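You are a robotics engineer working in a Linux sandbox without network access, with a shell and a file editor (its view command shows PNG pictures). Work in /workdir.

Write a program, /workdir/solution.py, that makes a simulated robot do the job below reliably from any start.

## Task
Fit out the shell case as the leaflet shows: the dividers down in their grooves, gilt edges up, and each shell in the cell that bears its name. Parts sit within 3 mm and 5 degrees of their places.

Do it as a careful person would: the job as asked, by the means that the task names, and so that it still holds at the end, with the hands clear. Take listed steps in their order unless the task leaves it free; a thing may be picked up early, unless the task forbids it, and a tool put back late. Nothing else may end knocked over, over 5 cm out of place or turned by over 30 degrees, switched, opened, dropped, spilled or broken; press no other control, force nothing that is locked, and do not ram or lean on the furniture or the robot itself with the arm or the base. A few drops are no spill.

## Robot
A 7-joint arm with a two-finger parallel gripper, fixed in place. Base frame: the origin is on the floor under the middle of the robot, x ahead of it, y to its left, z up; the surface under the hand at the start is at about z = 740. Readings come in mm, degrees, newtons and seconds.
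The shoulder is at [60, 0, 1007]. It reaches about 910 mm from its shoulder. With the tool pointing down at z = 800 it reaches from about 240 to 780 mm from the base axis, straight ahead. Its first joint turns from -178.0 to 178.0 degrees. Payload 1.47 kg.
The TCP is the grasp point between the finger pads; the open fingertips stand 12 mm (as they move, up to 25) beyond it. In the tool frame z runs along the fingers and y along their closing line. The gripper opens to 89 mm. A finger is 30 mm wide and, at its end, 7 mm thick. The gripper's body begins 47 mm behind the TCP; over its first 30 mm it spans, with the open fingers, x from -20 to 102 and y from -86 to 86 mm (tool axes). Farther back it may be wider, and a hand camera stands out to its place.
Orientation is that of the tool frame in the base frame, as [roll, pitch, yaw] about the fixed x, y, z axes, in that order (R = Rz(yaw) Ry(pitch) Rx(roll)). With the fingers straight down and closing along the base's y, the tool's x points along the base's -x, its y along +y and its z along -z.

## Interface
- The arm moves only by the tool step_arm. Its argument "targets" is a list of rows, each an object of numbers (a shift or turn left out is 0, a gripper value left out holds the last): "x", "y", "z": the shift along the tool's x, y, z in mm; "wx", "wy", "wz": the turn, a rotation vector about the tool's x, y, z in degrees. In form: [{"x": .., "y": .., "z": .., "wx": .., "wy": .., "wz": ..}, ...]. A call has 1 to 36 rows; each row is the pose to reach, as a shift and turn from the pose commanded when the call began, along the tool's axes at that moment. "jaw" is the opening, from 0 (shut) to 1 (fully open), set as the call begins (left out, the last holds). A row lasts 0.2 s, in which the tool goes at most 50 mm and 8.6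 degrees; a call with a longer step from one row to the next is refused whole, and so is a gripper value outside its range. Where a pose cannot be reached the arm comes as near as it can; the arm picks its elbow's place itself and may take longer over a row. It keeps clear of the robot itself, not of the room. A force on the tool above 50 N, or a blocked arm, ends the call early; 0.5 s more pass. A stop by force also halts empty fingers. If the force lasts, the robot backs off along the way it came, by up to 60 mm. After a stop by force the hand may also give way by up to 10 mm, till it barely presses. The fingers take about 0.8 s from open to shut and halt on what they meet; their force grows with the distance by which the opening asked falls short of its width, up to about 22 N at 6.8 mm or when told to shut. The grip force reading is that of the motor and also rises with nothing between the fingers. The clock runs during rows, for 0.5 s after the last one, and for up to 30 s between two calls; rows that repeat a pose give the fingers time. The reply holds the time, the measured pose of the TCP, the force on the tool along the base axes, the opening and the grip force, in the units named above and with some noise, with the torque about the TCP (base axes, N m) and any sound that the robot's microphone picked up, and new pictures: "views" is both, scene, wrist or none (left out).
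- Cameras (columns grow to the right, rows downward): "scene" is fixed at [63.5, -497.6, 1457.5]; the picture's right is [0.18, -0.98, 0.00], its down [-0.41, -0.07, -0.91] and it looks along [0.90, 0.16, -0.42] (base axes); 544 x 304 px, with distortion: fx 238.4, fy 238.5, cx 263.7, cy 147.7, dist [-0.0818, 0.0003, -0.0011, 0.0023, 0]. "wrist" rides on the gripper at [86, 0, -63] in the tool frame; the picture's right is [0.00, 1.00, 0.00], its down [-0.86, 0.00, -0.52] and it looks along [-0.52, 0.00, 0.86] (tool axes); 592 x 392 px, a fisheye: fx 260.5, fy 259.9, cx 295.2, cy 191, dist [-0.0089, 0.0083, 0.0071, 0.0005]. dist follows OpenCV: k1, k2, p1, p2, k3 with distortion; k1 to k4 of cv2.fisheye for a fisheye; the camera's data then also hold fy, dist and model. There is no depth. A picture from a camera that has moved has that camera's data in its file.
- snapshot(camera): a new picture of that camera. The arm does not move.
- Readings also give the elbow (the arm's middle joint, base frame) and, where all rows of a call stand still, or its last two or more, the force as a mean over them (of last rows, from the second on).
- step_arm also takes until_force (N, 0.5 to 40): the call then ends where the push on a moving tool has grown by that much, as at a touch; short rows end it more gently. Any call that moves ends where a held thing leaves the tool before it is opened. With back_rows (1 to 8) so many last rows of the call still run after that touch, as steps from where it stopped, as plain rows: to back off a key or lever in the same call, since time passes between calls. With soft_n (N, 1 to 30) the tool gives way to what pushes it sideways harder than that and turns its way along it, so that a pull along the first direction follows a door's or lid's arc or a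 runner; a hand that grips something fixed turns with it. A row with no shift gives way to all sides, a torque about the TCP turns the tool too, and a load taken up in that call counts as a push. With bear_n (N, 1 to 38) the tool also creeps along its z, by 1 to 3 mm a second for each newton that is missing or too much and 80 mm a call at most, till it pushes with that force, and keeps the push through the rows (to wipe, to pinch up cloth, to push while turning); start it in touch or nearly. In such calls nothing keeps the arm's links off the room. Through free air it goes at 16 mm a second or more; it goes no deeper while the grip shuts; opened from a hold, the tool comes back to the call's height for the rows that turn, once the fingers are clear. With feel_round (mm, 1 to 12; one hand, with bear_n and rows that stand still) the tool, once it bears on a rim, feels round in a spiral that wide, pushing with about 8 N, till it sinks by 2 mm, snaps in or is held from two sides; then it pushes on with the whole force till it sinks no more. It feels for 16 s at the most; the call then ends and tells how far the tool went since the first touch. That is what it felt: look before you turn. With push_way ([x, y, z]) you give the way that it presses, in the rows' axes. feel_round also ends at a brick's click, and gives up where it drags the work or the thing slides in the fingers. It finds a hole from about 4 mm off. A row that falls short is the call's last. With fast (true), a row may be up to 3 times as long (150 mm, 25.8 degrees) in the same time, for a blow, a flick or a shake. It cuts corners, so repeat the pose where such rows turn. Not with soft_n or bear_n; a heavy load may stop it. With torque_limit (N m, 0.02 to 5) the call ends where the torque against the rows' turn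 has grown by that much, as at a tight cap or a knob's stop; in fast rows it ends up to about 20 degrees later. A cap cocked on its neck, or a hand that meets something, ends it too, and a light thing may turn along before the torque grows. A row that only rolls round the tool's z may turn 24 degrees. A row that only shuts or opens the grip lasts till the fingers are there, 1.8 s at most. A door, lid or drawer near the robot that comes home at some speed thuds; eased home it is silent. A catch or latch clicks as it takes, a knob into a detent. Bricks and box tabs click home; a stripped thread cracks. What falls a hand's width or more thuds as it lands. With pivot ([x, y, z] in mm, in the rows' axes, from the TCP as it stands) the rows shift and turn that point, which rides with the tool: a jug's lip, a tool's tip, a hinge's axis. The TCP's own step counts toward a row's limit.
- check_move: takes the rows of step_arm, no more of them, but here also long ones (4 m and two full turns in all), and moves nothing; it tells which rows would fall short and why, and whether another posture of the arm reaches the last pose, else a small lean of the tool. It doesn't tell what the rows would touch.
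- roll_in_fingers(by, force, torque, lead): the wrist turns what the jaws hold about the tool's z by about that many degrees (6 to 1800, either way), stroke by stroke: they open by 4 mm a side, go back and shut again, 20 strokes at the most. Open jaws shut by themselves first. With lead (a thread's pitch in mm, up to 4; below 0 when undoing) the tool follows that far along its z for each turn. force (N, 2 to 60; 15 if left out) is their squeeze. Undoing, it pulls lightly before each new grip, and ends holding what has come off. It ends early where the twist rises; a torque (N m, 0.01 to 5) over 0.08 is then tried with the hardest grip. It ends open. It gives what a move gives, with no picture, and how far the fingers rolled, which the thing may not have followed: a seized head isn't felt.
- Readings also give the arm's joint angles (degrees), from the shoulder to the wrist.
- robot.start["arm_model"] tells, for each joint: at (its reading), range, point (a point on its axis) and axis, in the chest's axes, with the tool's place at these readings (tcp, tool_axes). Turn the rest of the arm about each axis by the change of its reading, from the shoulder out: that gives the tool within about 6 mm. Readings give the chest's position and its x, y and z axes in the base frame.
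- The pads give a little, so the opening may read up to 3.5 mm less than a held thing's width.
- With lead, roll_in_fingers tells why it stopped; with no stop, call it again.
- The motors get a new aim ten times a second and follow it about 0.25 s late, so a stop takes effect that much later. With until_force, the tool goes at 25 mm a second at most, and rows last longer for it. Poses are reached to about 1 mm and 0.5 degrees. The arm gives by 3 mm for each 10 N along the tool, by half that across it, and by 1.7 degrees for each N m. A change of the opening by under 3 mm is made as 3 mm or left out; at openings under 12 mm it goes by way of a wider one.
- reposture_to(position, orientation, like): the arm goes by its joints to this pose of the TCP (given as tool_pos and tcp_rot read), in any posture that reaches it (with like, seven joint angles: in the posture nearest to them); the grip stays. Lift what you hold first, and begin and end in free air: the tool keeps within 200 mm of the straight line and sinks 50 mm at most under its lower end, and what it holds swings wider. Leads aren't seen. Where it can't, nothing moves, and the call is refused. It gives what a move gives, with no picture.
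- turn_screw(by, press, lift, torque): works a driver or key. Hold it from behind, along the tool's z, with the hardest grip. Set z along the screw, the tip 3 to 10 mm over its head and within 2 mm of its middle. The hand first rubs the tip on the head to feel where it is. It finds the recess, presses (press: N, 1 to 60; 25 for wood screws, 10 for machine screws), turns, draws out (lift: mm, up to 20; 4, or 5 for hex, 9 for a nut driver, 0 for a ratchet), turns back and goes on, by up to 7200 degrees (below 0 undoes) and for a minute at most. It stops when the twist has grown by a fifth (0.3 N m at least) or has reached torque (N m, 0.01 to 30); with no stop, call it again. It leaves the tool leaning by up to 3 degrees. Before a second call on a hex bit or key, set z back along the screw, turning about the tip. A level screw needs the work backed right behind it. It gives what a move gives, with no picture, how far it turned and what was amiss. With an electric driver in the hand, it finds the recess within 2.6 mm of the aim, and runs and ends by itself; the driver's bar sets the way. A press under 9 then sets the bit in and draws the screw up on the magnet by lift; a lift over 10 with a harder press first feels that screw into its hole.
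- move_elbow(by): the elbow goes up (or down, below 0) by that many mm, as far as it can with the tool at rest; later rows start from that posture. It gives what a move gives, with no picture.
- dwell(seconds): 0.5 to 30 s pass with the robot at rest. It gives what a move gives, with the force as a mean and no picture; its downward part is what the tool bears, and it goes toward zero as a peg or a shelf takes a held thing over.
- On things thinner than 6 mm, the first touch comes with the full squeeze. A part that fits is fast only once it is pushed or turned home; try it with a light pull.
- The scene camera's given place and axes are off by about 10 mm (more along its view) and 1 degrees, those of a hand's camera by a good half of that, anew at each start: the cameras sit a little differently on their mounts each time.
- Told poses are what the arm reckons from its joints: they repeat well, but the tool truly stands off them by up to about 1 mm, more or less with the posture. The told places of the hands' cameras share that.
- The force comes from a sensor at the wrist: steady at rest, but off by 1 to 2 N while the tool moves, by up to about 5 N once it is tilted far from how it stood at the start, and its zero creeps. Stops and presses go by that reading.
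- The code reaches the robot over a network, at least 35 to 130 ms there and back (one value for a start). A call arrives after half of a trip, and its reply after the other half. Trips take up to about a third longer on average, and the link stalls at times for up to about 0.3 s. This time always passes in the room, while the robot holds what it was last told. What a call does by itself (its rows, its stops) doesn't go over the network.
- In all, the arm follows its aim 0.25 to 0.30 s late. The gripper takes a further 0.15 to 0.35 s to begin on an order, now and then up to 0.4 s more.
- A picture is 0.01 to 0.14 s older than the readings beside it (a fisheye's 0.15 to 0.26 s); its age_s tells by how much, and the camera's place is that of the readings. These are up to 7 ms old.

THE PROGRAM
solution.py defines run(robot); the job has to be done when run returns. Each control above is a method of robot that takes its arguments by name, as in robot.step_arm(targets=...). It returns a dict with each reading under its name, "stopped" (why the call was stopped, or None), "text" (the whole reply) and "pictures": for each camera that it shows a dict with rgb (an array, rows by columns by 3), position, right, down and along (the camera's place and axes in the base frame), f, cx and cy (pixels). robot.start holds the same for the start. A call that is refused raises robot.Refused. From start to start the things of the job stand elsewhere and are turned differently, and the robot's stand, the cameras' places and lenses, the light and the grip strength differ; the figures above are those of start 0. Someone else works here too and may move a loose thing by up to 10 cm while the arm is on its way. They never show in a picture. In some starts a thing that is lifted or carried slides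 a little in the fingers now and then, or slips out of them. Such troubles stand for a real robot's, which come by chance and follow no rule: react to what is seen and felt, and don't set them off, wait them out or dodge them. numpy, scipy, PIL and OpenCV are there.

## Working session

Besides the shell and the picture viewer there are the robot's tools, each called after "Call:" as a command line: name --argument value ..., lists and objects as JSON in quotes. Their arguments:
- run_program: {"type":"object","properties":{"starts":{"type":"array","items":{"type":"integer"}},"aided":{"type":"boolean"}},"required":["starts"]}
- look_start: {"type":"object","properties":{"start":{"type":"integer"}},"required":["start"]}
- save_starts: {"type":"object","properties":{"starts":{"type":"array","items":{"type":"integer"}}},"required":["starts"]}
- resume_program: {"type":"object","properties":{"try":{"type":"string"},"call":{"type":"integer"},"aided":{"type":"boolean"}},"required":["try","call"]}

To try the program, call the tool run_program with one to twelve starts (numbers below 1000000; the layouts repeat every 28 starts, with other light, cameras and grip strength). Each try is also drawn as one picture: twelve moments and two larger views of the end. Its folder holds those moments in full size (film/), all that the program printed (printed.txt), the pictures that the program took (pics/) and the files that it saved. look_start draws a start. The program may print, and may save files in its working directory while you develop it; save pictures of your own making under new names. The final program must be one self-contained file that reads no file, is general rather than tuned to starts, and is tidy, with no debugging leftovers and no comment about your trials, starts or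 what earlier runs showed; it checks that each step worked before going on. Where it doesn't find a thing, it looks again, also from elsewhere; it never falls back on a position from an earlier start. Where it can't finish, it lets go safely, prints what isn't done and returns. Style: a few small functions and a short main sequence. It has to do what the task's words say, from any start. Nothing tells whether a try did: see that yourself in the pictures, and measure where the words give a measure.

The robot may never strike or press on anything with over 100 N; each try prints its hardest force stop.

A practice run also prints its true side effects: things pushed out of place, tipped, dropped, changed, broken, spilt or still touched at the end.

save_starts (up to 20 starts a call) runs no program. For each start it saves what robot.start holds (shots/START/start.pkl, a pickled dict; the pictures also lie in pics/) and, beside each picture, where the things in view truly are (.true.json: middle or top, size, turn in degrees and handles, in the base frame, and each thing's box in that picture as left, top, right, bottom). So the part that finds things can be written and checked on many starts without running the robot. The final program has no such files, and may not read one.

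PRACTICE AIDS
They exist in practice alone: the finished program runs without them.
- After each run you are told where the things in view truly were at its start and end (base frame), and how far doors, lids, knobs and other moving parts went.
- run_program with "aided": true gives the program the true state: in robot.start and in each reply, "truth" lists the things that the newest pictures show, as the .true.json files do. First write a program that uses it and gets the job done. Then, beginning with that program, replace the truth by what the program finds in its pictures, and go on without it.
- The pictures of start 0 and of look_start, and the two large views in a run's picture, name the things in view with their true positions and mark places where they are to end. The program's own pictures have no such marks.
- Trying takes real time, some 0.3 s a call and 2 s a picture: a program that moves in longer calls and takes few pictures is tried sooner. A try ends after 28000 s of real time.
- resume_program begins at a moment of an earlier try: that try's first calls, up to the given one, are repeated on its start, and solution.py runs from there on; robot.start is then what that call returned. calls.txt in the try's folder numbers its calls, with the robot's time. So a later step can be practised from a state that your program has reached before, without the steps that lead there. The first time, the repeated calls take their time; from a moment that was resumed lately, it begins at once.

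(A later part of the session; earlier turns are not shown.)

```bash
cd /workdir && cat src/e_shellsee.py src/f_shellmove.py
```

```text
# ---------------------------------------------------------------- the shells

def arc(half_x, half_y, angles, x=0.0, y=0.0):
    return heading(np.array(angles)).T * [half_x, half_y] + [x, y]


def mirrored(*half):
    return np.r_[half, np.array(half[::-1]) * [1, -1]]


def fivefold(*points):
    return np.concatenate([np.array(points) @ [heading(a), heading(a + 90)] for a in range(0, 360, 72)])


class Shell:
    """A kind of shell, in the frame in which the leaflet shows it.

    Level is the height of its outline. Where the outline fits in several turns, the light marks
    (or dark ones, with a contrast of -1) tell them apart.
    """

    def __init__(self, name, cell, colour, height, level, outline, turns=1, marks=(), contrast=1):
        self.name, self.cell, self.height, self.level = name, CELL * cell, height, level
        self.turns, self.marks, self.contrast = turns, np.array(marks), contrast
        self.colour = np.float32(colour)
        ring = np.r_[outline, outline[:1]]
        along = np.r_[0, np.cumsum(np.linalg.norm(np.diff(ring, axis=0), axis=1))]
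        steps = np.linspace(0, along[-1], 80, endpoint=False)
        self.outline = np.c_[tuple(np.interp(steps, along, ring[:, i]) for i in (0, 1)) + (0 * steps,)]
        self.inward = unit(np.cross(UP[:3], np.gradient(self.outline, axis=0)))
        self.inward *= -np.sign(np.sum(self.inward * self.outline))
        length, width = np.ptp(self.outline[:, :2], axis=0)
        self.slender, self.wide = length > 1.3 * width, width > 48
        self.holds = (0, 180) if self.slender else (90, 270)
        self.waist = -13 if name == "turret" else -99
        self.rolls = name in ("whelk", "turret", "olive")
        self.paint = paint(tint(self.colour), (0.12 + 0.2 * (name == "starfish"), 0.13, 0.6))

    def upset(self):
        """The shell as it may show after a fall: its rim on top, in the colours of either side."""
        other = copy.copy(self)
        belly = paint(tint(np.float32(BELLIES.get(self.name, self.colour))), (0.1, 0.08, 0.5))
        other.paint = lambda rgb: np.maximum(self.paint(rgb), belly(rgb))
        other.level, other.turns = self.height, 1
        return other

    def pattern(self, like):
        body = np.concatenate([self.outline * size for size in (0.3, 0.55, 0.7, 0.85)])
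        return [(like, 1, body), (like, -0.7, self.outline - 4 * self.inward)]

    def against(self, ground):
        """A function that tells the shell (1) from this ground (0), in light or shadow."""
        way = unit(self.colour - (self.colour @ unit(ground)) * unit(ground))
        full = min(0.7 * unit(self.colour) @ way, 0.28)
        return lambda rgb: np.clip(rgb @ way / (np.linalg.norm(rgb, axis=-1) + 20) / full, 0, 1)


Sighting = collections.namedtuple("Sighting", "score share size pose")
BELLIES = {"cockle": (205, 203, 175), "cowrie": (135, 119, 106)}
ROUND = range(0, 360, 10)
SHELLS = [
    Shell("scallop", (-1, 1), (220, 148, 160), 15, 2, mirrored(
        (24.3, 14.7), (18, 15), (15.3, 13), (2, 27.3), (-6, 26.8), (-13.7, 23.3), (-20.2, 16.3),
        (-23.7, 8), (-24.5, 1))[:, ::-1]),
    Shell("whelk", (0, 1), (205, 142, 80), 27, 13, mirrored(
        (-29.3, 0.7), (-12, 6.7), (3.5, 14), (12.5, 15), (16, 11), (20, 10), (29.3, 0.5))),
    Shell("cockle", (1, 1), (165, 149, 111), 19, 3, arc(21.9, 23.9, ROUND), 360, np.concatenate(
        [arc(21.8 * f, 23.9 * f, np.arange(2.2, 360, 12), y=10.7 * (1 - f))
         for f in np.arange(0.35, 0.83, 0.05)])),
    Shell("cowrie", (-1, 0), (88, 58, 44), 20, 8, mirrored(
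        (-23.7, 3), (-21, 8.5), (-15.3, 12.7), (-7, 15.3), (2, 15), (13.3, 12), (19.3, 8), (23.8, 2)),
        2, [(-19.3, 5.3), (8.5, 9), (8.4, 0), (-15.2, 6.7), (13.8, 7.1), (-1.9, 6.5), (-7.9, -1.9)]),
    Shell("starfish", (0, 0), (155, 42, 32), 14, 3, fivefold((27.5, 0), (21.3, 4), (10.2, 7.4), (10.4, 19)),
          5, [(-13.9, 11.6), (14.1, 0.4), (4.5, -8.1), (-12.4, 5.8), (8.2, -1.9), (-0.7, 8.1), (8.8, -16.4)]),
    Shell("moon snail", (1, 0), (160, 176, 190), 21, 6, arc(19.9, 19.9, ROUND), 360, np.r_[
        arc(15.2, 15.2, range(85, 167, 4)), arc(10.1, 10.1, range(230, 358, 8), x=1.9)], -1),
    Shell("turret", (-1, -1), (210, 203, 128), 18, 9, mirrored(
        (-31.5, 1), (-30.3, 3.3), (-26.5, 5.3), (-23.5, 9.3), (-20.5, 10.3), (18, 3.5), (31.5, 0.7))),
    Shell("urchin", (0, -1), (135, 172, 128), 22, 8, arc(20.9, 20.9, ROUND), 360, np.r_[
        fivefold(*np.concatenate([arc(r, r, (3, 21)) for r in (11, 15)])),
        [(14.9, 11.1), (-0.7, -18.9), (18.4, -3.7), (1.6, 7.7), (-5.1, -17.2), (11.7, -6.9),
         (-14.4, -7.2), (7, 11.6)]]),
    Shell("olive", (1, -1), (122, 100, 165), 20, 10, mirrored(
        (-25.8, 1), (-24.3, 3.7), (-16.7, 8), (-3.5, 10.5), (8, 11), (15.7, 9), (18.5, 5), (25.8, 0.5))),
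]


def ground_colour(view, pose):
    around = view.colours(grid(pose, 36, 36, 3)).reshape(-1, 3)
    return np.average(around, axis=0, weights=CLOTH(around) + FELT(around) + 1e-9)


def settle(view, shell, solid, pose, telling):
    """Lay the outline on the edge of the solid patch; gives the share that fits, size and pose."""
    soft = cv2.GaussianBlur(solid(view.colours(grid(pose, 44, 44, 0.5))), (0, 0), 2.6)
    outline = shell.outline[telling(to_world(pose, shell.outline - 2 * shell.inward))]

    def misses(change):
        places = to_world(pose_of(*change[:2], 0, change[2]), outline * (1 + change[3] / 25))
        return np.r_[ndimage.map_coordinates(soft, (places[:, 1::-1].T + 44) * 2, order=1) - 0.6,
                     change / 50]

    best = optimize.least_squares(misses, np.zeros(4), loss="cauchy", f_scale=0.12)
    share = np.sum(np.abs(best.fun[:-4]) < 0.17) / max(len(outline), 50)
    return share, 1 + best.x[3] / 25, moved(pose, *best.x[:2], turn=best.x[2])


def turn_by_marks(view, shell, pose):
    """Of the turns that the outline allows, the one in which the shell's marks show best."""
    dome = grid(np.zeros(6), 32, 32, 0.25)
    bulge = 1 - np.sum((dome[..., :2] / shell.outline[:, :2].max(axis=0)) ** 2, axis=-1)
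    dome[..., 2] = (shell.height - shell.level) * np.sqrt(np.maximum(bulge, 0))
    shade = np.log(view.colours(to_world(pose, dome))[..., 1] + 12)
    detail = cv2.GaussianBlur(shade, (0, 0), 1.5) - cv2.GaussianBlur(shade, (0, 0), 8)
    turns = np.arange(0, 360, 360 / shell.turns)
    marks = np.stack([shell.marks @ [heading(turn), heading(turn + 90)] for turn in turns])
    scores = [shell.contrast * sample(detail, (marks + shift[:2] + 32) * 4).mean(axis=1)
              for shift in patch(0.3, 0.3, step=0.3)]
    return moved(pose, turn=turns[np.max(scores, axis=0).argmax()])


def measure_shell(view, shell, near, case):
    """How well the shell's colour and outline show near there, its apparent size and its pose.

    Both near and the pose are at the height of what the shell lies on.
    """
    def telling(points):
        return against_ground(view, case, points)

    score, pose = search(view, shell.pattern(shell.paint), near + shell.level * UP, (16, 16), 2,
                         range(0, 360, 15), telling=telling)
    solid = shell.against(ground_colour(view, pose))
    rims = [(solid, side, shell.outline + 1.5 * side * shell.inward) for side in (1, -1)]
    pose = search(view, shell.pattern(solid) + rims, pose, (10, 10), 0.5, range(0, 360, 4),
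                  telling=telling)[1]
    share, size, pose = settle(view, shell, solid, pose, telling)
    if shell.turns > 1:
        pose = turn_by_marks(view, shell, pose)
    return Sighting(score, share, size, pose - shell.level * UP)


def spot_shell(view, shell, case, shunned):
    """Where the shell's colour shows best, on the cloth or in the case, away from shunned places."""
    def best_in(area, half, inside, extra):
        def allowed(points):
            apart = [np.hypot(*np.moveaxis(points - pose[:3], -1, 0)[:2]) > 18 for pose in shunned]
            return np.all([in_case(case, points) == inside, *apart], axis=0)

        return search(view, shell.pattern(shell.paint) + extra, area - 20 * UP, half, 3,
                      range(0, 360 // shell.turns, 20), allowed,
                      lambda points: against_ground(view, case, points))

    outside, spot = best_in(*WHOLE_TABLE, False, [(CLOTH, 0.5, border(38, 38))])
    return best_of([(outside - 0.45, spot), best_in(case, INSIDE, True, [])])


def speckles(view, shell, pose):
    """The fine pattern on the back of a shell that is round like a barrel."""
    back = grid(np.zeros(6), 20, 8, 0.4)
    bulge = np.sqrt(np.maximum(shell.level ** 2 - back[..., 1] ** 2, 0))
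    back[..., 2] = shell.level + bulge * (1 - (back[..., 0] / 32) ** 2)
    shade = np.log(view.colours(to_world(pose, back))[..., 1] + 12)
    detail = cv2.GaussianBlur(shade, (0, 0), 1) - cv2.GaussianBlur(shade, (0, 0), 2.5)
    detail -= detail.mean(axis=1, keepdims=True)
    return np.tanh(detail / np.abs(detail).mean())


def silhouette(bench, view, shell, near):
    """The points that the shell covers as seen from above, however it lies; none if it is absent."""
    points = grid(near + 12 * UP, 70, 70, 1)
    colours, telling = view.colours(points), against_ground(view, bench.case, points)
    like = shell.paint(colours)
    solid = shell.against(ground_colour(view, near))(colours) > 0.6
    solid &= telling & (CLOTH(colours) + FELT(colours) < 0.3)
    solid &= (np.abs(to_local(bench.rack_middle, points)[..., :2]) > RACK).any(axis=-1)
    for other, pose in bench.shells.items():
        if other.name != shell.name:
            foreign = (distance(points.T, pose).T < 38) & (other.paint(colours) > like)
            solid, like = solid & ~foreign, like * ~foreign
    heart = ndimage.gaussian_filter(like * telling, 4) * (distance(points.T, near).T < 22)
    if heart.max() < 0.3:
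        return np.zeros((0, 3))
    away = ndimage.distance_transform_edt(heart < heart.max())
    core = (ndimage.distance_transform_edt(solid) > 4.5) & (away < 24) | (away < 3)
    likely = (solid & (PAPER(colours) < 0.1) | (like > 0.3)) & (away < 36)
    labels = np.select([core, likely, away < 48], [cv2.GC_FGD, cv2.GC_PR_FGD, cv2.GC_PR_BGD])
    shades = np.clip((tint(colours) - [0, 0, 4.2]) * [90, 90, 40] + 128, 0, 255)
    labels = cv2.grabCut(np.uint8(shades), np.uint8(labels), None, None, None, 2,
                         cv2.GC_INIT_WITH_MASK)[0]
    parts = ndimage.label(ndimage.binary_opening(labels % 2, np.ones((3, 3))))[0]
    return points[parts == parts[away == 0].max()]


# ---------------------------------------------------------------- moving the shells

LAY = -4.0
PLAY = 1.6


def shell_place(case, shell, lay=LAY):
    """Where the leaflet shows the shell: in the middle of its cell, a little below the name."""
    middle = (shell.outline.min(axis=0) + shell.outline.max(axis=0)) / 2
    return compose(case, pose_of(shell.cell[0] - middle[0], shell.cell[1] + lay, FLOOR - RIM))


class Grip:
    """A hold on a shell: the tool's pose in the shell's frame, with the tips on the ground.

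    A slender shell that is taken askew turns square to the fingers as they close.
    """

    def __init__(self, shell, turn, pitch):
        square = pose_of(0, 0, 0, 180 * round(turn / 180) if shell.slender else turn)
        spots = to_local(square, shell.outline[shell.outline[:, 0] > shell.waist])
        touches = [spots[side > side.max() - 0.2] for side in (-spots[:, 1], spots[:, 1])]
        forked = any(np.diff(np.sort(touch[:, 0])).max(initial=0) > 10 for touch in touches)
        right, left = (touch.mean(axis=0) for touch in touches)
        spread, (ahead, aside, _) = abs(left[0] - right[0]), (left + right) / 2
        behind = min(shell.level / np.tan(np.radians(2 * pitch + 0.01)), 15)
        slack = max(min(behind - 8 - spread / 2, abs(ahead)), 0)
        if shell.waist > -30:
            ahead, slack = (shell.waist + 15) * heading(square[3])[0], 0
        middle = moved(square, ahead - slack * np.sign(ahead), aside, turn=turn - square[3])
        spots = to_local(middle, shell.outline)
        self.middle, self.skew, self.width = middle, abs(turn - square[3]), left[1] - right[1]
        self.span = 2 * np.abs(spots[np.abs(spots[:, 0]) < 22, 1]).max()
        self.square = spread < 1.5 and not forked
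        self.sound = self.skew <= 54 and spread <= 2 * behind + 3 and not (forked and pitch)
        self.pose = compose(moved(middle, -behind) + pose_of(0, 0, 0, 0, pitch),
                            pose_of(15, 0, tip_length(self.width)))

    def on(self, pose):
        return unwound(compose(pose, self.pose))


def first_clear(start, end, gap, obstacles, margin=0.5):
    """The first pose on the way from start to end at which the hand is clear; or None."""
    poses = np.linspace(start, end, int(2 * np.linalg.norm((end - start)[:3])) + 2)
    return next((pose for pose in poses if clearance(pose, gap, obstacles) > margin), None)


def surroundings(bench, shell):
    """Everything that the hand has to keep off while it handles this shell."""
    others = [box(pose, *np.abs(other.outline[:, :2]).max(axis=0) + 1, pose[2] - TABLE + other.height)
              for other, pose in bench.shells.items() if other is not shell and (
                  not in_case(bench.case, pose[:3]) or distance(pose, bench.shells[shell]) > 35)]
    return walls(bench.case) + others + [box(bench.rack_middle, *RACK, 15)]


def opening(bench, shell, pose, grip):
    """How wide the fingers can be as they come down for this grip; None if they cannot come."""
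    tool, obstacles = grip.on(pose), surroundings(bench, shell)
    if all(bench.allows(tool + up * UP, grip.span + 10) for up in (0, 50)):
        for room in (10, 7, 4):
            if all(clearance(tool + up * UP, grip.span + room, obstacles) > room / 5 - 0.7
                   for up in (0, 15, 30)):
                return grip.span + room
    return None


def entry(bench, shell, grip):
    """The lowest tool pose in the shell's cell at which the fingers can let go; or None."""
    tool = grip.on(shell_place(bench.case, shell, -1 if shell.slender else -2.5))
    tool = first_clear(tool, tool + (30 if shell.wide else 0) * UP, grip.width + PLAY,
                       walls(bench.case), 0.3)
    if tool is not None and all(bench.allows(tool + up * UP, grip.width) for up in (0, 40)):
        return tool
    return None


def direct_grip(bench, shell, pose):
    """A grip that takes the shell from this pose straight to its place; or None."""
    for pitch in (0, 10, 20):
        grips = [Grip(shell, turn, pitch) for turn in shell.holds]
        grips = [grip for grip in grips if grip.sound and opening(bench, shell, pose, grip)
                 and entry(bench, shell, grip) is not None]
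        if grips:
            return min(grips, key=lambda grip: abs(wrap(grip.on(pose)[3] - azimuth(pose))))
    return None


def spare_grips(bench, shell, pose):
    """All grips that can take the shell from this pose, the surest first."""
    grips = [(pitch, Grip(shell, turn, pitch))
             for turn in range(0, 360, 18) for pitch in range(0, 51, 10)]
    grips.sort(key=lambda item: item[0] + 1.5 * item[1].skew)
    return (grip for _, grip in grips if grip.sound and opening(bench, shell, pose, grip))


def take_shell(bench, shell, pose, grip):
    """Feel for the ground on both sides of the shell, grip it and lift it over the case's rim."""
    arm, tool, gap = bench.arm, grip.on(pose), opening(bench, shell, pose, grip)
    shorter = (tip_length(grip.width) - tip_length(gap)) * np.cos(np.radians(tool[4]))
    arm.open_to(gap)
    bench.travel(tool + 35 * UP, RIM + 40)
    ground = arm.feel_down(tool - shorter * UP, 3)
    if ground > 2:
        raise Trouble(f"the fingers came down on something by the {shell.name}")
    arm.go(tool + (ground - 0.3) * UP)
    close_on(bench, grip.width - 9, f"the {shell.name}")
    bench.in_hand = shell
    dbg('  took', shell.name, 'turn', grip.pose[3], 'pitch', round(grip.pose[4]), 'w', round(grip.width, 1), 'open', round(gap, 1), 'gap', arm.gap, 'ground', round(ground, 1), arm.reply['force'])
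    arm.go(tool + 48 * UP, 10)
    if not arm.holding:
        raise Trouble(f"the {shell.name} slipped out")


def come_free(arm, rest, gap):
    """Open and withdraw from a cell, but not while a finger leans on a divider and would lift it."""
    arm.open_to(gap)
    for _ in range(3):
        push = (arm.force - rest) @ axes(arm.aim)[:, 1]
        if abs(push) < 0.8:
            break
        dbg('  unload', round(push, 1), arm.reply['grip_force'])
        arm.slide(moved(arm.aim, left=0.5 * np.sign(push)))
    withdraw(arm)


def lay_in_cell(bench, shell, grip):
    """Lay the held shell in its place, or let it go as low over it as the fingers fit."""
    arm = bench.arm
    for _ in range(2):
        bench.travel(grip.on(shell_place(bench.case, shell)) + 42 * UP, 0)
        if sees_case(bench, arm.look()):
            break
        find_case(bench)
    tool, place = entry(bench, shell, grip), grip.on(shell_place(bench.case, shell))
    if tool is None:
        raise Trouble(f"the cell of the {shell.name} is out of reach")
    arm.go(np.r_[tool[:2], place[2] + 36, tool[3:]])
    rest, height = arm.force, arm.feel_down(tool, 0 if shell.wide else 3)
    dbg('  laid', 'drop', round(tool[2] - place[2], 1), 'met', round(height, 1), arm.reply['force'], arm.gap)
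    if height > 5 or not arm.holding:
        raise Trouble(f"the {shell.name} does not go into its cell")
    tool[2] = place[2] = arm.pose[2]
    nearest = first_clear(place, tool, arm.gap + PLAY, walls(bench.case), 0.1)
    if nearest is not None and not shell.wide:
        arm.go(nearest)
    bench.leave(shell_place(bench.case, shell))
    come_free(arm, rest, arm.gap + PLAY + shell.wide)


def free_spots(bench, shell, near):
    """A few bare places on the table, well within reach, the nearest first."""
    view = bench.look_down(pose_of(*(SHOULDER[:2] + 480 * heading(azimuth(near))), 0), 280)
    spots = [pose_of(*(SHOULDER[:2] + out * heading(way)), TABLE)
             for out in range(360, 601, 40) for way in range(-50, 61, 5)]
    taken = [pose for other, pose in bench.shells.items() if other is not shell]
    found = []
    for spot in sorted(spots, key=lambda spot: distance(spot, near)):
        around = grid(spot, 45, 45, 5)
        if (all(distance(spot, pose) > 80 for pose in taken) and not in_case(bench.case, spot[:3], 70)
                and np.mean(CLOTH(view.colours(around)) * view.sees(around) > 0.3) > 0.97):
            found.append(spot)
    return found[:8]


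def restage(bench, shell, pose, suits):
    """Lay the shell on a bare place, turned to suit the next step. False if there is no way."""
    grips = spare_grips(bench, shell, pose)
    first = next(grips, None)
    spots = free_spots(bench, shell, pose) if first else []
    for grip in itertools.chain([first], grips):
        for spot, turn in itertools.product(spots, sorted(range(-180, 180, 30), key=abs)):
            goal = moved(spot, turn=pose[3] + turn)
            square = moved(goal, turn=wrap(grip.pose[3], 180) * shell.slender)
            if opening(bench, shell, goal, grip) and all(
                    suits(bench, shell, moved(square, turn=t)) for t in (-25, 0, 25)):
                take_shell(bench, shell, pose, grip)
                bench.travel(grip.on(goal) + 48 * UP, 0)
                set_down(bench, grip.on(goal), goal)
                return True
    return False


def set_down(bench, tool, place):
    """Lower the held shell till it touches the table, and let it go."""
    arm = bench.arm
    arm.feel_down(tool, 3)
    bench.leave(place)
    arm.open_to(arm.gap + 8)
    withdraw(arm)


def pinches(bench, shell, pose, goal):
    """Ways to draw the shell to the goal by its flanks: worth, gap, width, first and last pose."""
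    off, obstacles = relative(pose, goal), walls(bench.case)
    twist, shift = np.clip(wrap(off[3]), -30, 30), np.hypot(*off[:2])
    if shell.wide:
        goal, twist = moved(pose, *off[:2] * (1 + 1.2 / max(shift, 2))), twist + np.clip(twist / 2, -2, 2)
    for turn in range(0, 360, 180 if shell.slender else 18):
        grip = Grip(shell, turn, 0)
        ends = [grip.on(pose), grip.on(np.r_[goal[:3], pose[3] + twist, 0, 0])]
        ends[1][3] = ends[0][3] + twist
        gap = next((gap for gap in np.arange(grip.width + 8, 5, -1)
                    if all(clearance(end, gap, obstacles) > 1.3 for end in ends)), 0)
        if gap and all(bench.allows(end + up * UP, gap) for end in ends for up in (0, 40)):
            along = abs(heading(turn + 90) @ off[:2]) / max(shift, abs(twist), 1)
            yield min(gap / grip.width, 1.1) + 0.4 * along, gap, grip.width, *ends


def draw_shell(bench, shell, pose, goal, choice):
    """Draw the shell to the goal in its cell: pinched, nudged, or pressed on where it is flat."""
    arm = bench.arm
    ways = sorted(pinches(bench, shell, pose, goal), key=lambda way: -way[0])[:4]
    if not ways:
        raise Trouble(f"the {shell.name} cannot be reached in its cell")
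    _, gap, width, start, end = ways[choice % len(ways)]
    arm.open_to(gap)
    bench.travel(start + 32 * UP, RIM + 40)
    rest = arm.force
    arm.slide(start - 2 * UP, 1.5, until_force=2.5)
    height = arm.pose[2] - start[2]
    dbg('  draw', 'turn', round(wrap(start[3] - pose[3])), 'gap', round(gap, 1), round(width, 1), 'h', round(height, 1), arm.force - rest, arm.gap, 0 + (height < 8 and not shell.wide))
    if shell.wide or height > 0.75 * shell.height:
        arm.follow(np.linspace(start, end, 7)[[0, 0, 0, 1, 2, 3, 4, 5, 6]] + height * UP, bear_n=3)
    elif height < 8 or shell.rolls:
        down = (height - 0.5 if height > 2 else 0.5) * UP
        arm.open_to(min(gap, width - 2) - 4, start + down)
        arm.follow(np.linspace(start, end, 9)[1:] + down)
        gap = min(arm.gap + PLAY, gap)
    else:
        end = np.r_[end[:3] + 0.4 * unit(end[:3] - start[:3] + 1e-6), start[3:]]
        arm.follow(np.linspace(start, end, 6)[[0, 1, 2, 3, 4, 5, 5]] + (height + 1) * UP)
    come_free(arm, rest, gap)
```

```bash
cd /workdir && cat src/g_fallen.py src/h_place.py
```

```text
# ---------------------------------------------------------------- shells that have slipped out

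def cover_grips(bench, shell, cover, top):
    """Ways to grip what covers these points up to this height: cost, gap, least gap, tool pose.

    The deeper the upright fingers get and the more room they have, the less it costs.
    """
    middle, obstacles = cover.mean(axis=0), surroundings(bench, shell)
    floor = FLOOR if in_case(bench.case, middle) else TABLE
    levels = ((floor + 1, 0), (TABLE + 16.5, 3), (RIM - 6.5, 6), (RIM + 2.5, 10))
    for turn, ahead in itertools.product(range(-90, 90, 10), (0, -7, 7)):
        frame = moved(pose_of(*middle[:2], 0, aligned(bench.case, azimuth(middle))[3] + turn), ahead)
        spots = to_local(frame, cover)
        spots = spots[np.abs(spots[:, 0]) < 15.5]
        right, left = (spots[side > side.max() - 1.5] for side in (-spots[:, 1], spots[:, 1]))
        width = left[:, 1].max() - right[:, 1].min()
        askew = max(left[:, 0].min() - right[:, 0].max(), right[:, 0].min() - left[:, 0].max(), 0)
        fair = 30 * askew / max(width, 1) + 0.1 * width + 0.3 * abs(ahead)
        for level, high in (item for item in levels if item[0] < top - 3):
            for room, aside, tight in ((12, 0, 0), (7, 0, 1), (7, 2, 2), (7, -2, 2), (3, 0, 3),
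                                       (3, 2, 5), (3, -2, 5), (0, 0, 6), (-3, 0, 9)):
                tool = moved(frame, 0, left[:, 1].max() - width / 2 + aside, level + tip_length(width))
                gaps = list(itertools.takewhile(lambda gap: clearance(tool, gap, obstacles) > 0.5,
                                                np.arange(min(width + room, FULL_GAP), 0, -6)))
                if gaps and gaps[-1] < max(width - 14, 6):
                    tool = reachable_turn(bench, tool, gaps[0])
                    if tool is not None:
                        yield fair + high + tight, gaps[0], gaps[-1], tool
                    break


def reachable_turn(bench, tool, gap):
    """The tool pose, or its twin with the fingers swapped, if the arm can come down on it."""
    twins = sorted(map(unwound, (tool, compose(tool, pose_of(0, 0, 0, 180)))),
                   key=lambda twin: abs(twin[3] - azimuth(twin)))
    return next((twin for twin in twins
                 if bench.allows(twin, gap) and bench.allows(twin + 50 * UP, gap)), None)


def lift_out(bench, shell, gap, least, tool):
    """Grip the shell from this tool pose, and lay it on a bare place of the table."""
    arm = bench.arm
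    goals = (reachable_turn(bench, pose_of(*spot[:2], TABLE + tip_length(gap), tool[3]), gap)
             for spot in free_spots(bench, shell, tool))
    goal = next((goal for goal in goals if goal is not None), None)
    if goal is None:
        raise Trouble(f"there is no bare place for the {shell.name}")
    arm.open_to(gap)
    bench.travel(np.r_[tool[:2], RIM + 30 + tip_length(gap), tool[3:]], CRUISE)
    for last in (False, True):
        if arm.slide(tool, 1.5, until_force=4):
            arm.slide(arm.aim + 0.7 * UP)
        bench.taken_at = arm.aim
        arm.open_to(least)
        dbg('  snatch', shell.name, 'tips', round(tool[2] - tip_length(gap) - FLOOR), 'short', round(arm.pose[2] - tool[2], 1), 'gap', round(gap), 'least', round(least), 'got', arm.gap, arm.holding, arm.force)
        if last or not arm.holding or arm.pose[2] < tool[2] + 6:
            break
        arm.open_to(min(arm.gap + 6, gap))
    if not arm.holding:
        arm.open_to(min(arm.gap + 4, gap))
        withdraw(arm)
        return
    bench.in_hand, hanging = shell, arm.pose[2] - FLOOR
    arm.go(arm.aim + 12 * UP, 3, until_force=5)
    arm.go(arm.aim + 33 * UP, 8)
    bench.travel(np.r_[goal[:2], TABLE + hanging + 15, goal[3:]], arm.aim[2])
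    set_down(bench, goal, pose_of(*goal[:2], TABLE))


def rake(bench, shell, cover):
    """Push the shell toward the middle of its cell, with the back of a finger that starts at a wall."""
    arm, spots = bench.arm, to_local(bench.case, cover)[:, :2]
    middle, half = cell_middle(bench.case, cover.mean(axis=0)), CELL / 2 - 3
    off = (spots.min(axis=0) + spots.max(axis=0)) / 2 - middle
    depth = RIM - FLOOR - min(shell.height - 12, 8)
    lean = np.degrees(np.arcsin((depth + 3) / FULL_GAP))
    for axis in np.argsort(-np.abs(off)):
        out = np.eye(2)[axis] * np.sign(off[axis])
        spot = np.where(out, out * (half - 1.2), np.clip(off, 17 - half, half - 17)) + middle
        finger = compose(bench.case, pose_of(*spot, -depth, bearing(out) - 90, 0, lean))
        start = compose(finger, pose_of(0, FULL_GAP / 2, tip_length(FULL_GAP)))
        start = reachable_turn(bench, start, FULL_GAP)
        if start is None or abs(off[axis]) < 1.5:
            continue
        bench.travel(start + 32 * UP, CRUISE)
        arm.slide(start, 1.5, until_force=6)
        height = arm.pose[2] - start[2]
        room = half[axis] - abs(off[axis]) - np.ptp(spots[:, axis]) / 2
        way = min(abs(off[axis]), 20) + (0.5 if height > 1 else max(room - 8, 0))
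        dbg('  rake', shell.name, axis, off, 'room', round(room, 1), 'h', round(height, 1), 'way', round(way, 1))
        path = np.linspace(arm.aim, arm.aim - pose_of(*way * heading(finger[3] + 90), 0), 12)
        arm.follow(path, **{"bear_n": 4} if height > 1 else {"until_force": 3})
        withdraw(arm)
        off[axis] = 0


def finger_at(finger, gap):
    """The tool pose that has the end of its right pad at this pose."""
    return compose(finger, pose_of(0, gap / 2, tip_length(gap)))


def pries(bench, shell, cover):
    """Ways to set a finger down beside the shell, the other one beyond the opposite wall.

    Each is the room beside the shell, the gap, the tool pose, and the foot of that wall.
    """
    middle, obstacles = cell_middle(bench.case, cover.mean(axis=0)), surroundings(bench, shell)
    for turn in range(0, 360, 90):
        frame = compose(bench.case, pose_of(*middle, FLOOR - RIM, turn))
        spots, half = to_local(frame, cover), np.roll(CELL, turn // 90) / 2 - 3
        edge = spots[spots[:, 1] < spots[:, 1].min() + 4].mean(axis=0)[0]
        along, room = np.clip(edge, 16.5 - half[0], half[0] - 16.5), spots[:, 1].min() + half[1]
        for lean, gap in itertools.product((0, 6, 12, 19), range(50, 90, 3)):
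            back = 15 + 29 * np.tan(np.radians(lean))
            finger = moved(frame, along, max(back, room - 4) - half[1]) + pose_of(0, 0, 0, 0, 0, lean)
            tools = [finger_at(moved(finger, 0, y), gap) for y in (0, 2 * half[1] - np.ptp(spots[:, 1]) - max(back, room - 4))]
            if (np.ptp(spots[:, 1]) + back < 2 * half[1] and to_local(frame, tools[0][:3])[1] + gap / 2 > half[1] + 6
                    and all(clearance(tool, gap, obstacles) > 0.5 for tool in tools)):
                tool = reachable_turn(bench, tools[0], gap)
                if tool is not None:
                    yield room - back, gap, tool, moved(frame, along, half[1])
                    break


def pry_up(bench, shell, gap, tool, wall):
    """Push the shell against the wall and raise its near edge, till both fingers get at its faces."""
    arm, way = bench.arm, pose_of(*heading(wall[3] + 90), 0)
    arm.open_to(gap)
    bench.travel(tool + 32 * UP, CRUISE)
    rest = arm.force
    for _ in range(4):
        arm.slide(np.r_[arm.aim[:2], tool[2] - 2, tool[3:]], 1.5, until_force=4)
        dbg('  down', round(arm.pose[2] - tool[2], 1), arm.force - rest)
        if arm.pose[2] < tool[2] + 1.5:
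            break
        start = arm.aim
        arm.follow(np.linspace(start, start + 6 * way, 7), bear_n=3)
        arm.slide(start + 2 * UP)
    arm.slide(arm.aim + 0.5 * UP)
    arm.slide(arm.aim + 25 * way, 1, until_force=2.5)
    dbg('  push', to_local(wall, arm.pose[:3]) - [0, gap / 2, 0], arm.force - rest, arm.gap); PEEK(arm, shell, 'pushed')
    top = np.r_[arm.aim[:2], RIM + 2 + tip_length(shell.height), tool[3], 0, 0]
    for part in (0.5, 1):
        arm.follow(np.linspace(arm.aim, arm.aim + part * (np.r_[arm.aim[:2], top[2:]] - arm.aim), 19)[1:], bear_n=3, push_way=(way[:3] @ tool_axes(arm.aim)).tolist())
        dbg('  lift', to_local(wall, arm.pose[:3]) - [0, gap / 2, 0], arm.force - rest, arm.gap, arm.reply['stopped']); PEEK(arm, shell, 'lifted')
    goal = arm.aim - (to_local(wall, arm.aim[:3])[1] + shell.height / 2) * way
    for pose, width in zip(np.linspace(arm.aim, goal, 5)[1:], np.linspace(gap, shell.height, 5)[1:]):
        arm.open_to(width, pose)
        PEEK(arm, shell, 'closing')
    arm.open_to(0)
    dbg('  pried', arm.gap, arm.holding, arm.force - rest)


def fish_out(bench, shell, lie, cover, tries):
    """Take one step toward getting the shell away from the case: grip it, or rake it free."""
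    top = FLOOR + shell.height if lie != "askew" or tries % 4 else np.inf
    ways = sorted(cover_grips(bench, shell, cover, top), key=lambda way: way[0])
    if in_case(bench.case, cover.mean(axis=0)) and (tries % 2 or not ways):
        rake(bench, shell, cover)
    elif ways:
        lift_out(bench, shell, *ways[tries // 4 % len(ways)][1:])
    else:
        raise Trouble(f"there is no way to take hold of the {shell.name}")


def hinged(axis, pitch, gap, back=0.0):
    """The tool pose that leans by the pitch and has its pads, near their tips, on the axis."""
    return compose(axis + pose_of(0, 0, 0, 0, pitch), pose_of(-back, 0, tip_length(gap) - 7))


def fits(bench, shell, tools, gap):
    """Whether the hand can take these poses on the table, and rise from them."""
    obstacles = surroundings(bench, shell)
    return all(bench.allows(tool, gap) and bench.allows(tool + 60 * UP, gap)
               and clearance(tool, gap, obstacles) > 0.5 for tool in tools)


def rim_grip(bench, shell, pose):
    """For a shell on its back: the grip by its rim that leans back, and the tool pose; or None.

    The shell is to stand on the edge behind the fingers, which had best be a broad one.
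    """
    def broad(grip):
        spots = to_local(grip.middle, shell.outline)
        return np.ptp(spots[spots[:, 0] < spots[:, 0].min() + 1, 1])

    grips = [Grip(shell, turn, 0) for turn in range(0, 360, 18)]
    grips = [grip for grip in grips if not grip.skew and grip.square]
    for grip in grips:
        axis = unwound(compose(pose + (shell.height - 2) * UP, grip.middle))
        tool = hinged(axis, -33, grip.width)
        if broad(grip) > 0.7 * max(map(broad, grips)) and fits(bench, shell, [tool], grip.span + 14):
            return grip, tool
    return None


def wall_stand(bench, shell, grip):
    """Where the held shell can stand on edge, its back to the case's wall: the axis of the grip."""
    height = TABLE - to_local(grip.middle, shell.outline)[:, 0].min()
    stands = []
    for turn, along in itertools.product(range(0, 360, 90), (0, 35, -35, 65, -65)):
        facing = np.r_[bench.case[:2], height, bench.case[3] + turn, 0, 0]
        stands.append(unwound(moved(facing, -OUTSIDE[turn % 180 // 90] - shell.height + 2, along)))
    for axis in sorted(stands, key=lambda axis: distance(axis, bench.shells[shell])):
        tools = [hinged(axis, pitch, grip.width, 8) for pitch in (-15, 20, 55)]
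        tools += [hinged(moved(axis, -50), pitch, grip.width) for pitch in (-15, 55)]
        if fits(bench, shell, tools, grip.width + 8) and all(
                distance(moved(axis, -back), pose) > 55 for back in (0, 50)
                for other, pose in bench.shells.items()
                if other is not shell and not in_case(bench.case, pose[:3])):
            return axis
    raise Trouble(f"there is no room to turn the {shell.name} over")


def turn_over(bench, shell, grip, tool):
    """Turn the shell over in two quarter turns; between them it stands on edge against the case."""
    arm = bench.arm
    find_case(bench)
    axis, back = wall_stand(bench, shell, grip), max(24 - shell.height, 0)
    arm.open_to(grip.span + 14)
    bench.travel(tool + 40 * UP, CRUISE)
    if arm.feel_down(tool, 0) > 2:
        raise Trouble(f"the fingers came down on something by the {shell.name}")
    close_on(bench, grip.width - 9, f"the {shell.name}")
    bench.in_hand, width = shell, arm.gap
    stand = hinged(axis, 55, width)
    bench.travel(moved(stand, -8, up=15), CRUISE)
    arm.feel_down(moved(stand, -8), 4, 2.5)
    dbg('  stand', arm.pose - moved(stand, -8), arm.gap)
    stand[2] = arm.pose[2] + 1
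    arm.go(moved(stand, -8))
    arm.slide(moved(stand, 2), 1, until_force=2)
    dbg('  wall', relative(stand * [1, 1, 1, 1, 0, 0], arm.pose)[:3], arm.force)
    axis = axis + np.r_[(arm.pose - hinged(axis, 55, width))[:3], 0, 0, 0] - 0.7 * UP
    bench.leave(np.r_[axis[:2], TABLE, axis[3:]])
    arm.open_to(width + 3, hinged(axis, 55, width))
    PEEK(arm, shell, 'opened')
    arm.follow([hinged(axis, pitch, width, back * (55 - pitch) / 70) for pitch in np.linspace(55, -15, 11)[1:]])
    PEEK(arm, shell, 'swung')
    close_on(bench, grip.width - 9, f"the {shell.name}")
    bench.in_hand = shell
    axis = moved(axis, -50)
    arm.go(moved(arm.aim, -8, up=8))
    arm.go(hinged(axis + 15 * UP, 55, width, back))
    PEEK(arm, shell, 'turned')
    set_down(bench, hinged(axis - 8 * UP, 55, width, back), np.r_[moved(axis, -8)[:2], TABLE, axis[3:]])


def roll_over(bench, shell, cover):
    """Roll a shell that lies on its side by a sixth of a turn, always the same way. False if stuck."""
    arm, middle = bench.arm, cover.mean(axis=0)
    axis = aligned(pose_of(*middle, bearing(np.linalg.svd(cover - middle, False)[2][0])), bench.roll_axis)
    spots = to_local(axis, cover)
    flanks = spots[np.abs(spots[:, 0]) < 15, 1]
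    width, bench.roll_axis = np.ptp(flanks), axis[3]
    axis = moved(np.r_[axis[:2], TABLE + width / 2, axis[3:]], left=flanks.min() + width / 2)
    for turn in sorted((0, 180), key=lambda turn: abs(wrap(axis[3] + turn - azimuth(axis)))):
        start, end = (unwound(compose(axis + pose_of(0, 0, 0, 0, 0, roll), pose_of(0, 0, 0, turn)))
                      for roll in (-22, 35))
        beyond = (width / 2 - (width / 2 + 10) * np.sin(np.radians(22))) / np.cos(np.radians(22))
        start, end = (compose(pose, (tip_length(width) - beyond) * UP) for pose in (start, end))
        if fits(bench, shell, [start + 2 * UP, end + 6 * UP], width + 6):
            arm.open_to(width + 6)
            bench.travel(compose(start, 35 * UP), CRUISE)
            arm.go(compose(start, 3 * UP), 8)
            ground = arm.feel_down(compose(start, 3 * UP) - 3 * UP, 3, 2)
            arm.go(start + ground * UP + 0.3 * UP)
            close_on(bench, 0, f"the {shell.name}")
            bench.in_hand = shell
            dbg('  roll', shell.name, 'w', round(width, 1), 'got', arm.gap, 'ground', round(ground, 1))
            arm.go(arm.aim + 8 * UP, 4)
            arm.go(end + 9 * UP)
            arm.feel_down(end, 3, 2)
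            bench.leave(pose_of(*axis[:2], TABLE))
            arm.open_to(arm.gap + 6, arm.aim + 2.5 * UP)
            arm.go(compose(arm.aim, 25 * UP), 8)
            withdraw(arm)
            return True
    return False


def right_shell(bench, shell, lie, pose, cover):
    """Take one step toward having a fallen shell on the table lie the right way up."""
    if lie == "back" and rim_grip(bench, shell, pose):
        turn_over(bench, shell, *rim_grip(bench, shell, pose))
    elif lie == "back":
        return restage(bench, shell, pose, rim_grip)
    elif not roll_over(bench, shell, cover):
        return restage(bench, shell, pose, lambda *_: True)
    return True


# ---------------------------------------------------------------- each shell to its place

def survey(bench):
    """Look over the table from all stations, and note where each of the shells shows best."""
    views = [bench.look_from(pose) for pose in STATIONS]

    def spot(shell):
        return best_of(spot_shell(view, shell, bench.case, list(bench.shells.values())) for view in views)

    for shell in sorted(SHELLS, key=lambda shell: -spot(shell)[0]):
        bench.shells[shell] = spot(shell)[1]


def hiding_places(bench, shell):
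    """Where to look for the shell: its last place, then the likeliest nearby, then all over."""
    tried = [pose for other, pose in bench.shells.items() if other is not shell]
    form = shell.upset() if shell in bench.fallen else shell
    yield bench.shells[shell]
    views = [bench.look_down(bench.shells[shell], 260), find_case(bench)]
    for count in range(5):
        if count == 2:
            views += [bench.look_from(pose) for pose in STATIONS]
        score, spot = best_of(spot_shell(view, form, bench.case, tried) for view in views)
        dbg('  spot', shell.name, round(score, 2), spot[:2])
        if score > 0.12 or count >= 2:
            tried.append(spot)
            yield spot
        if count == 3:
            tried = []


def lies_upright(bench, view, shell, seen):
    least = 0.6 if shell not in bench.fallen else 0.85 if shell.rolls else 0.72
    if seen.score < 0.15 or seen.share < least or not 0.92 < seen.size < 1.055:
        return False
    if shell.name != "olive":
        return True
    back = speckles(view, shell, seen.pose)
    first = bench.backs.setdefault(shell, back)
    return cv2.matchTemplate(back, first[3:-3, 5:-5], cv2.TM_CCOEFF_NORMED).max() > 0.5


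def view_shell(bench, shell):
    """Look straight down on the shell's place; gives how it lies, its pose, and what it covers."""
    view = bench.look_down(bench.shells[shell], 170)
    if in_case(bench.case, bench.shells[shell][:3]) and not sees_case(bench, view):
        find_case(bench)
        view = bench.look_down(bench.shells[shell], 170)
    near = bench.shells[shell]
    near = pose_of(*near[:2], FLOOR if in_case(bench.case, near[:3]) else TABLE)
    seen = measure_shell(view, shell, near, bench.case)
    dbg(' see', shell.name, np.round(seen[:3], 2).tolist(), seen.pose[:4])
    if lies_upright(bench, view, shell, seen):
        return "upright", seen.pose, to_world(seen.pose, shell.outline)
    if shell not in bench.fallen and not in_case(bench.case, near[:3]):
        return None, seen.pose if seen.score > 0.08 else near, None
    if not shell.rolls:
        seen = measure_shell(view, shell.upset(), near, bench.case)
        dbg(' back', shell.name, np.round(seen[:3], 2).tolist(), seen.pose[:4])
        if seen.score > 0.15 and seen.share > 0.7 and 0.95 < seen.size < 1.06:
            return "back", seen.pose, to_world(seen.pose, shell.outline)
    cover = silhouette(bench, view, shell.upset(), near)
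    dbg(' cover', shell.name, len(cover), len(cover) and cover.mean(axis=0))
    if not 250 < len(cover) < 3200:
        return None, near, None
    return "askew", np.r_[cover.mean(axis=0)[:2], seen.pose[2:]], cover


def locate_shell(bench, shell):
    """Find and measure the shell; gives how it lies, its pose, and the points that it covers."""
    bench.arm.open_to(FULL_GAP)
    last = bench.shells[shell]
    for place in hiding_places(bench, shell):
        for _ in range(3):
            bench.shells[shell] = place
            lie, place, cover = view_shell(bench, shell)
            if distance(place, bench.shells[shell]) < 10:
                break
        bench.shells[shell] = place if lie else last
        if lie:
            bench.fallen |= {shell} if lie != "upright" else set()
            return lie, place, cover
    bench.fallen.add(shell)
    raise Trouble(f"the {shell.name} is not to be seen")


def place_shell(bench, shell):
    """Move the shell until it is seen in its place. True if it was there already."""
    draws = tries = 0
    for moves in range(30):
        lie, pose, cover = locate_shell(bench, shell)
        place, upright = shell_place(bench.case, shell), lie == "upright"
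        shift, twist = distance(pose, place), abs(wrap(pose[3] - place[3]))
        t = truth(bench.arm, shell.name); dbg('LIE', shell.name, lie, t and (t['tilt'], t['centre']))
        if upright and in_case(bench.case, pose[:3]): dbg('OFF', shell.name, relative(place, pose)[:2], round(wrap(pose[3] - place[3]), 1))
        if upright and shift < 2.1 + 0.08 * draws and twist < 3 + 0.2 * draws:
            return moves == 0
        if upright and shift < 25 and (shell.wide or twist < 40):
            if twist > 3.5 and shell.name == "cowrie":
                place = shell_place(bench.case, shell, 0)
            draw_shell(bench, shell, pose, place, draws // 3)
            draws = min(draws + 1, 6)
        elif upright and (grip := direct_grip(bench, shell, pose)):
            take_shell(bench, shell, pose, grip)
            lay_in_cell(bench, shell, grip)
        elif in_case(bench.case, pose[:3]) or not (
                restage(bench, shell, pose, direct_grip) if upright
                else right_shell(bench, shell, lie, pose, cover)):
            fish_out(bench, shell, lie, cover, tries)
            tries += 1
    raise Trouble(f"the {shell.name} does not stay in its place")
```

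```bash
cd /workdir && cat src/x_main.py src/dev.py src/x_exp.py src/x_rec.py src/x_drop.py summ.py cl.py
```

```text
# ---------------------------------------------------------------- the job

def attempt(bench, step, *arguments, tries=3):
    """Run a step, anew after any trouble. Gives its result; raises the last trouble."""
    for left in reversed(range(tries)):
        try:
            return step(bench, *arguments)
        except (Trouble, bench.arm.robot.Refused) as trouble:
            dbg('TROUBLE', trouble)
            let_go(bench)
            if not left:
                raise Trouble(trouble) from None


def lay_out_shells(bench):
    """Go through the shells until a whole round moves none of them. Gives what is still amiss."""
    survey(bench)
    source = np.mean(list(bench.shells.values()), axis=0)
    order = sorted(SHELLS, key=lambda shell: -distance(shell_place(bench.case, shell), source))
    for _ in range(5):
        dbg('ROUND')
        settled, amiss = True, []
        for shell in order:
            try:
                settled &= attempt(bench, place_shell, shell, tries=2)
            except Trouble as trouble:
                amiss.append(f"the {shell.name} is not in its place ({trouble})")
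        if settled:
            return amiss
        for kind, groove in GROOVES[2:]:
            attempt(bench, pressed_home, kind, groove)
    return amiss + ["the shells that were moved last are not checked again"]


def run(robot):
    bench = Bench(robot)
    try:
        attempt(bench, get_bearings)
        for index in range(len(GROOVES)):
            attempt(bench, fit_divider, index)
        bench.divided = True
        amiss = lay_out_shells(bench)
    except Trouble as trouble:
        amiss = [f"the case is not fitted out ({trouble})"]
    bench.arm.slide(np.r_[bench.arm.aim[:2], max(bench.arm.aim[2], CRUISE), bench.arm.aim[3:]])
    print("Not done: " + "; ".join(amiss) if amiss else "The case is fitted out.")

# ---- development hooks
import pickle, traceback
LOG = []
np.set_printoptions(precision=1, suppress=True, linewidth=200)
DBG = open('dbg.txt', 'w')
SPY = []
def dbg(*a): print(SPY[0].n, *a, file=DBG, flush=True)
def truth(arm, name):
    return next((q for q in arm.reply.get('truth') or [] if name in q['name']), None)
PEEKING = False
def PEEK(arm, shell, what):
    if PEEKING:
        arm.follow([arm.aim] * 2, views='wrist'); t = truth(arm, shell.name); dbg('  peek', what, t and (t['centre'], t['tilt']), arm.gap)
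KNOWN={'stopped','text','t','tool_pos','tcp_rot','force','ft_torque','finger_gap','grip_force','joint angles','elbow','chest position','chest axes','pictures','truth','mean force',"joints allow a turn about the tool's z of",'arm_model'}
class Spy:
    def __init__(s, robot):
        s._r = robot; s.start = robot.start; s.Refused = robot.Refused; s.n = 0; s.out = open('calls_log.txt', 'w')
        LOG.append(('start', robot.start)); SPY[:] = [s]
    def __getattr__(s, name):
        f = getattr(s._r, name)
        def g(**kw):
            import sys
            fr = sys._getframe(1).f_locals
            r = f(**kw); s.n += 1
            st = [x.name for x in traceback.extract_stack()[:-1] if x.name not in ('follow', 'g', 'go', 'slide', '<genexpr>')]
            st = st[len(st) - st[::-1].index('run'):] if 'run' in st else st
            if 'tool_pos' in r:
                print(s.n, r['t'], '>'.join(st[-3:]), np.round(measured_pose(r), 1).tolist(), 'e', (np.round(measured_pose(r) - fr['poses'][-1], 1)[:4].tolist() if 'poses' in fr else ''), 'F', r['force'], r['ft_torque'], 'g', r['finger_gap'], r['grip_force'], 'j', [round(j) for j in r['joint angles']], {k: v for k, v in kw.items() if k not in ('targets', 'views')}, (r['stopped'] or '')[:60], [(k[:40], str(v)[:90]) for k, v in r.items() if k not in KNOWN and not k.startswith('stopped')] or '', file=s.out, flush=True)
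            if 'held thing left' in (r.get('stopped') or ''): dbg('LOST', r['t'], '>'.join(st[-3:]), measured_pose(r), 'gap', r['finger_gap'])
            for q in r.get('truth') or []:
                key = (q['name'], q['tilt'] // 6)
                if q['tilt'] > 5 and ('shell' in q['name'] or 'divider' in q['name'] or 'star' in q['name']) and 'leaflet' not in q['name'] and key not in TILTS: TILTS.add(key); dbg('TILT', q['name'], q['centre'], q['yaw'], q['tilt'])
            if BENCH: STATES[s.n] = state_of(BENCH[0])
            if r.get('pictures'): LOG.append(((s.n, st), dict(r, mount=fr['self'].mount.copy())))
            return r
        return g
BENCH, STATES, TILTS, BACKS = [], {}, set(), {}
_told = told_mount
def told_mount(reply): return np.zeros(6) if 'STATE' in globals() else _told(reply)
_init = Bench.__init__
def _bench_init(self, robot):
    _init(self, robot); BENCH[:] = [self]
    if 'STATE' in globals():
        for k, v in STATE.items():
            if k == 'shells': self.shells = {q: np.array(v[q.name]) for q in SHELLS if q.name in v}
            elif k == 'backs': self.backs = {q: np.float32(v[q.name]) for q in SHELLS if q.name in v}
            elif k == 'fallen': self.fallen = {q for q in SHELLS if q.name in v}
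            elif k == 'in_hand': self.in_hand = next((q for q in SHELLS if q.name == v), None)
            elif k == 'mount': setattr(self.arm, k, np.array(v))
            else: setattr(self, k, np.array(v) if isinstance(v, list) else v)
        self.arm.aim = self.arm.pose
Bench.__init__ = _bench_init
def state_of(b):
    L = lambda v: np.round(v, 3).tolist() if isinstance(v, (np.ndarray, np.floating)) else v
    d = {k: L(v) for k, v in vars(b).items() if k not in ('arm', 'shells', 'fallen', 'in_hand', 'backs')}
    return dict(d, backs={q.name: BACKS.setdefault(id(v), np.round(v, 2).tolist()) for q, v in b.backs.items()}, fallen=[q.name for q in b.fallen], in_hand=b.in_hand and b.in_hand.name, mount=L(b.arm.mount), shells={q.name: L(v) for q, v in b.shells.items()})
_run = run
def run(robot):
    try:
        _run(Spy(robot))
    finally:
        pickle.dump(LOG, open('log.pkl', 'wb')); pickle.dump(STATES, open('states.pkl', 'wb'))

def run(robot):
    global PEEKING
    bench = Bench(robot); arm = bench.arm; PEEKING = True
    find_case(bench); S = {s.name.split()[0]: s for s in SHELLS}
    for s in bench.fallen:
        t = truth(arm, s.name)
        if t: bench.shells[s] = pose_of(*t['centre'][:2], FLOOR if in_case(bench.case, np.array(t['centre'])) else TABLE)
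    for name in NAMES:
        shell = S[name]
        for k in range(2):
            lie, pose, cover = locate_shell(bench, shell); t = truth(arm, shell.name)
            dbg('AT', shell.name, lie, t and t['tilt'], to_local(bench.case, pose[:3])[:2] - cell_middle(bench.case, pose[:3]))
            ways = list(pries(bench, shell, cover)); dbg([(round(w[0]), w[1], round(w[2][5]), round(w[3][3] - bench.case[3])) for w in ways])
            if not ways: break
            _, gap, tool, wall = best_of(ways)
            pry_up(bench, shell, gap, tool, wall)
            if arm.holding:
                arm.go(arm.aim + 35 * UP, 8); PEEK(arm, shell, 'up')
                bench.travel(unwound(pose_of(330 + 60 * NAMES.index(name), -330, TABLE + 60, arm.aim[3])), arm.aim[2]); arm.feel_down(arm.aim - 15 * UP, 5); arm.open_to(FULL_GAP); withdraw(arm); bench.shells[shell] = pose_of(*arm.aim[:2], TABLE)
                break
            arm.open_to(30); withdraw(arm)

def run(robot):
    global PEEKING
    bench = Bench(robot); arm = bench.arm
    PEEKING = True
    find_case(bench)
    todo = [s for s in SHELLS if s in bench.fallen]
    for s in todo:
        t = truth(arm, s.name)
        if t: bench.shells[s] = pose_of(t['centre'][0] + 8, t['centre'][1] - 25, TABLE); s.top = t['centre'][2]
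    todo.sort(key=lambda s: -getattr(s, 'top', 0))
    for shell in todo:
        tries = 0
        try:
            for step in range(7):
                lie, pose, cover = locate_shell(bench, shell)
                t = truth(arm, shell.name); dbg('LIE', shell.name, lie, t and (t['tilt'], t['centre']), 'off', to_local(bench.case, pose[:3])[:2] - cell_middle(bench.case, pose[:3]))
                if not in_case(bench.case, pose[:3]): dbg('OUT', shell.name, step); break
                try: fish_out(bench, shell, lie, cover, tries)
                except Trouble as e: dbg('TROUBLE', e); let_go(bench)
                tries += 1
        except Trouble as e:
            dbg('TROUBLE', e); let_go(bench)

def run(robot):
    bench = Bench(robot); arm = bench.arm
    get_bearings(bench)
    for index in range(4): attempt_div(bench, index)
    bench.divided = True; survey(bench); dbg('SURVEYED')
    rng = np.random.default_rng(int(abs(bench.case[0] * 100)))
    for k in rng.permutation(9)[:7]:
        shell = SHELLS[k]
        try:
            pose = locate_shell(bench, shell)[0].pose
            grip = direct_grip(bench, shell, pose) or next(spare_grips(bench, shell, pose))
            take_shell(bench, shell, pose, grip)
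            spot = compose(bench.case, pose_of(*rng.uniform(-1, 1, 2) * (INSIDE - 5), 0))
            way = unit(spot[:3] * [1, 1, 0] - pose[:3] * [1, 1, 0])
            goal = unwound(pose_of(*spot[:2], arm.aim[2], azimuth(spot) + rng.uniform(-90, 90)))
            w = np.r_[way, 0, 0, 0]
            bench.travel(goal - 25 * w, 0)
            arm.follow([goal + d * w for d in (10, 45, 70)], jaw=min(1, (arm.gap + 12) / FULL_GAP))
            bench.in_hand = None; bench.fallen.add(shell); bench.shells[shell] = spot
            arm.open_to(FULL_GAP); bench.look_down(spot, 200); t = truth(arm, shell.name)
            if t:
                p = np.array(t['centre'], float); loc = to_local(bench.case, p)
                dbg('DROP', shell.name, 'cell', cell_middle(bench.case, p) / CELL, 'off', loc[:2] - cell_middle(bench.case, p), 'z', round(p[2] - FLOOR), 'yaw', round(wrap(t['yaw'] - bench.case[3])), 'tilt', t['tilt'])
        except Trouble as e:
            dbg('TROUBLE', e); let_go(bench)
    find_case(bench)
def attempt_div(bench, index):
    for _ in range(3):
        try: return fit_divider(bench, index)
        except Trouble as e: dbg('TROUBLE', e); let_go(bench)
import sys,glob,re
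for d in sorted(glob.glob(f'runs/{sys.argv[1]}_start*'),key=lambda d:int(d.split('start')[1])):
    L=open(d+'/dbg.txt').read().splitlines()
    last=open(d+'/calls_log.txt').read().splitlines()[-1].split()[:2]
    print('==',d[5:],last,'draws',sum(' draw ' in l for l in L),'lowers',sum(' lower ' in l for l in L),open(d+'/printed.txt').read().strip()[-200:])
    for l in L:
        if re.search('LOST|TILT|TROUBLE|NOTE',l) and not re.search('LOST.*(draw_shell|come_free)',l): print('   ',l.replace('the arm stopped on its way: stopped in row','st').replace('; the commanded pose is now the measured one','')[:150])
import sys,re
run,a,b=sys.argv[1],int(sys.argv[2]),int(sys.argv[3])
for l in open(f'runs/{run}/calls_log.txt'):
    n=int(l.split()[0])
    if a<=n<=b:
        l=re.sub(r'(\w+>)+(\w+>\w+)',r'\2',l.strip()); l=l.replace(', ',' ').replace('stopped in row','st').replace("{}","").replace('until_force','uf')
        if len(sys.argv)<5: l=re.sub(r' j \[[^\]]*\]','',l)
        print(l[:200])
```

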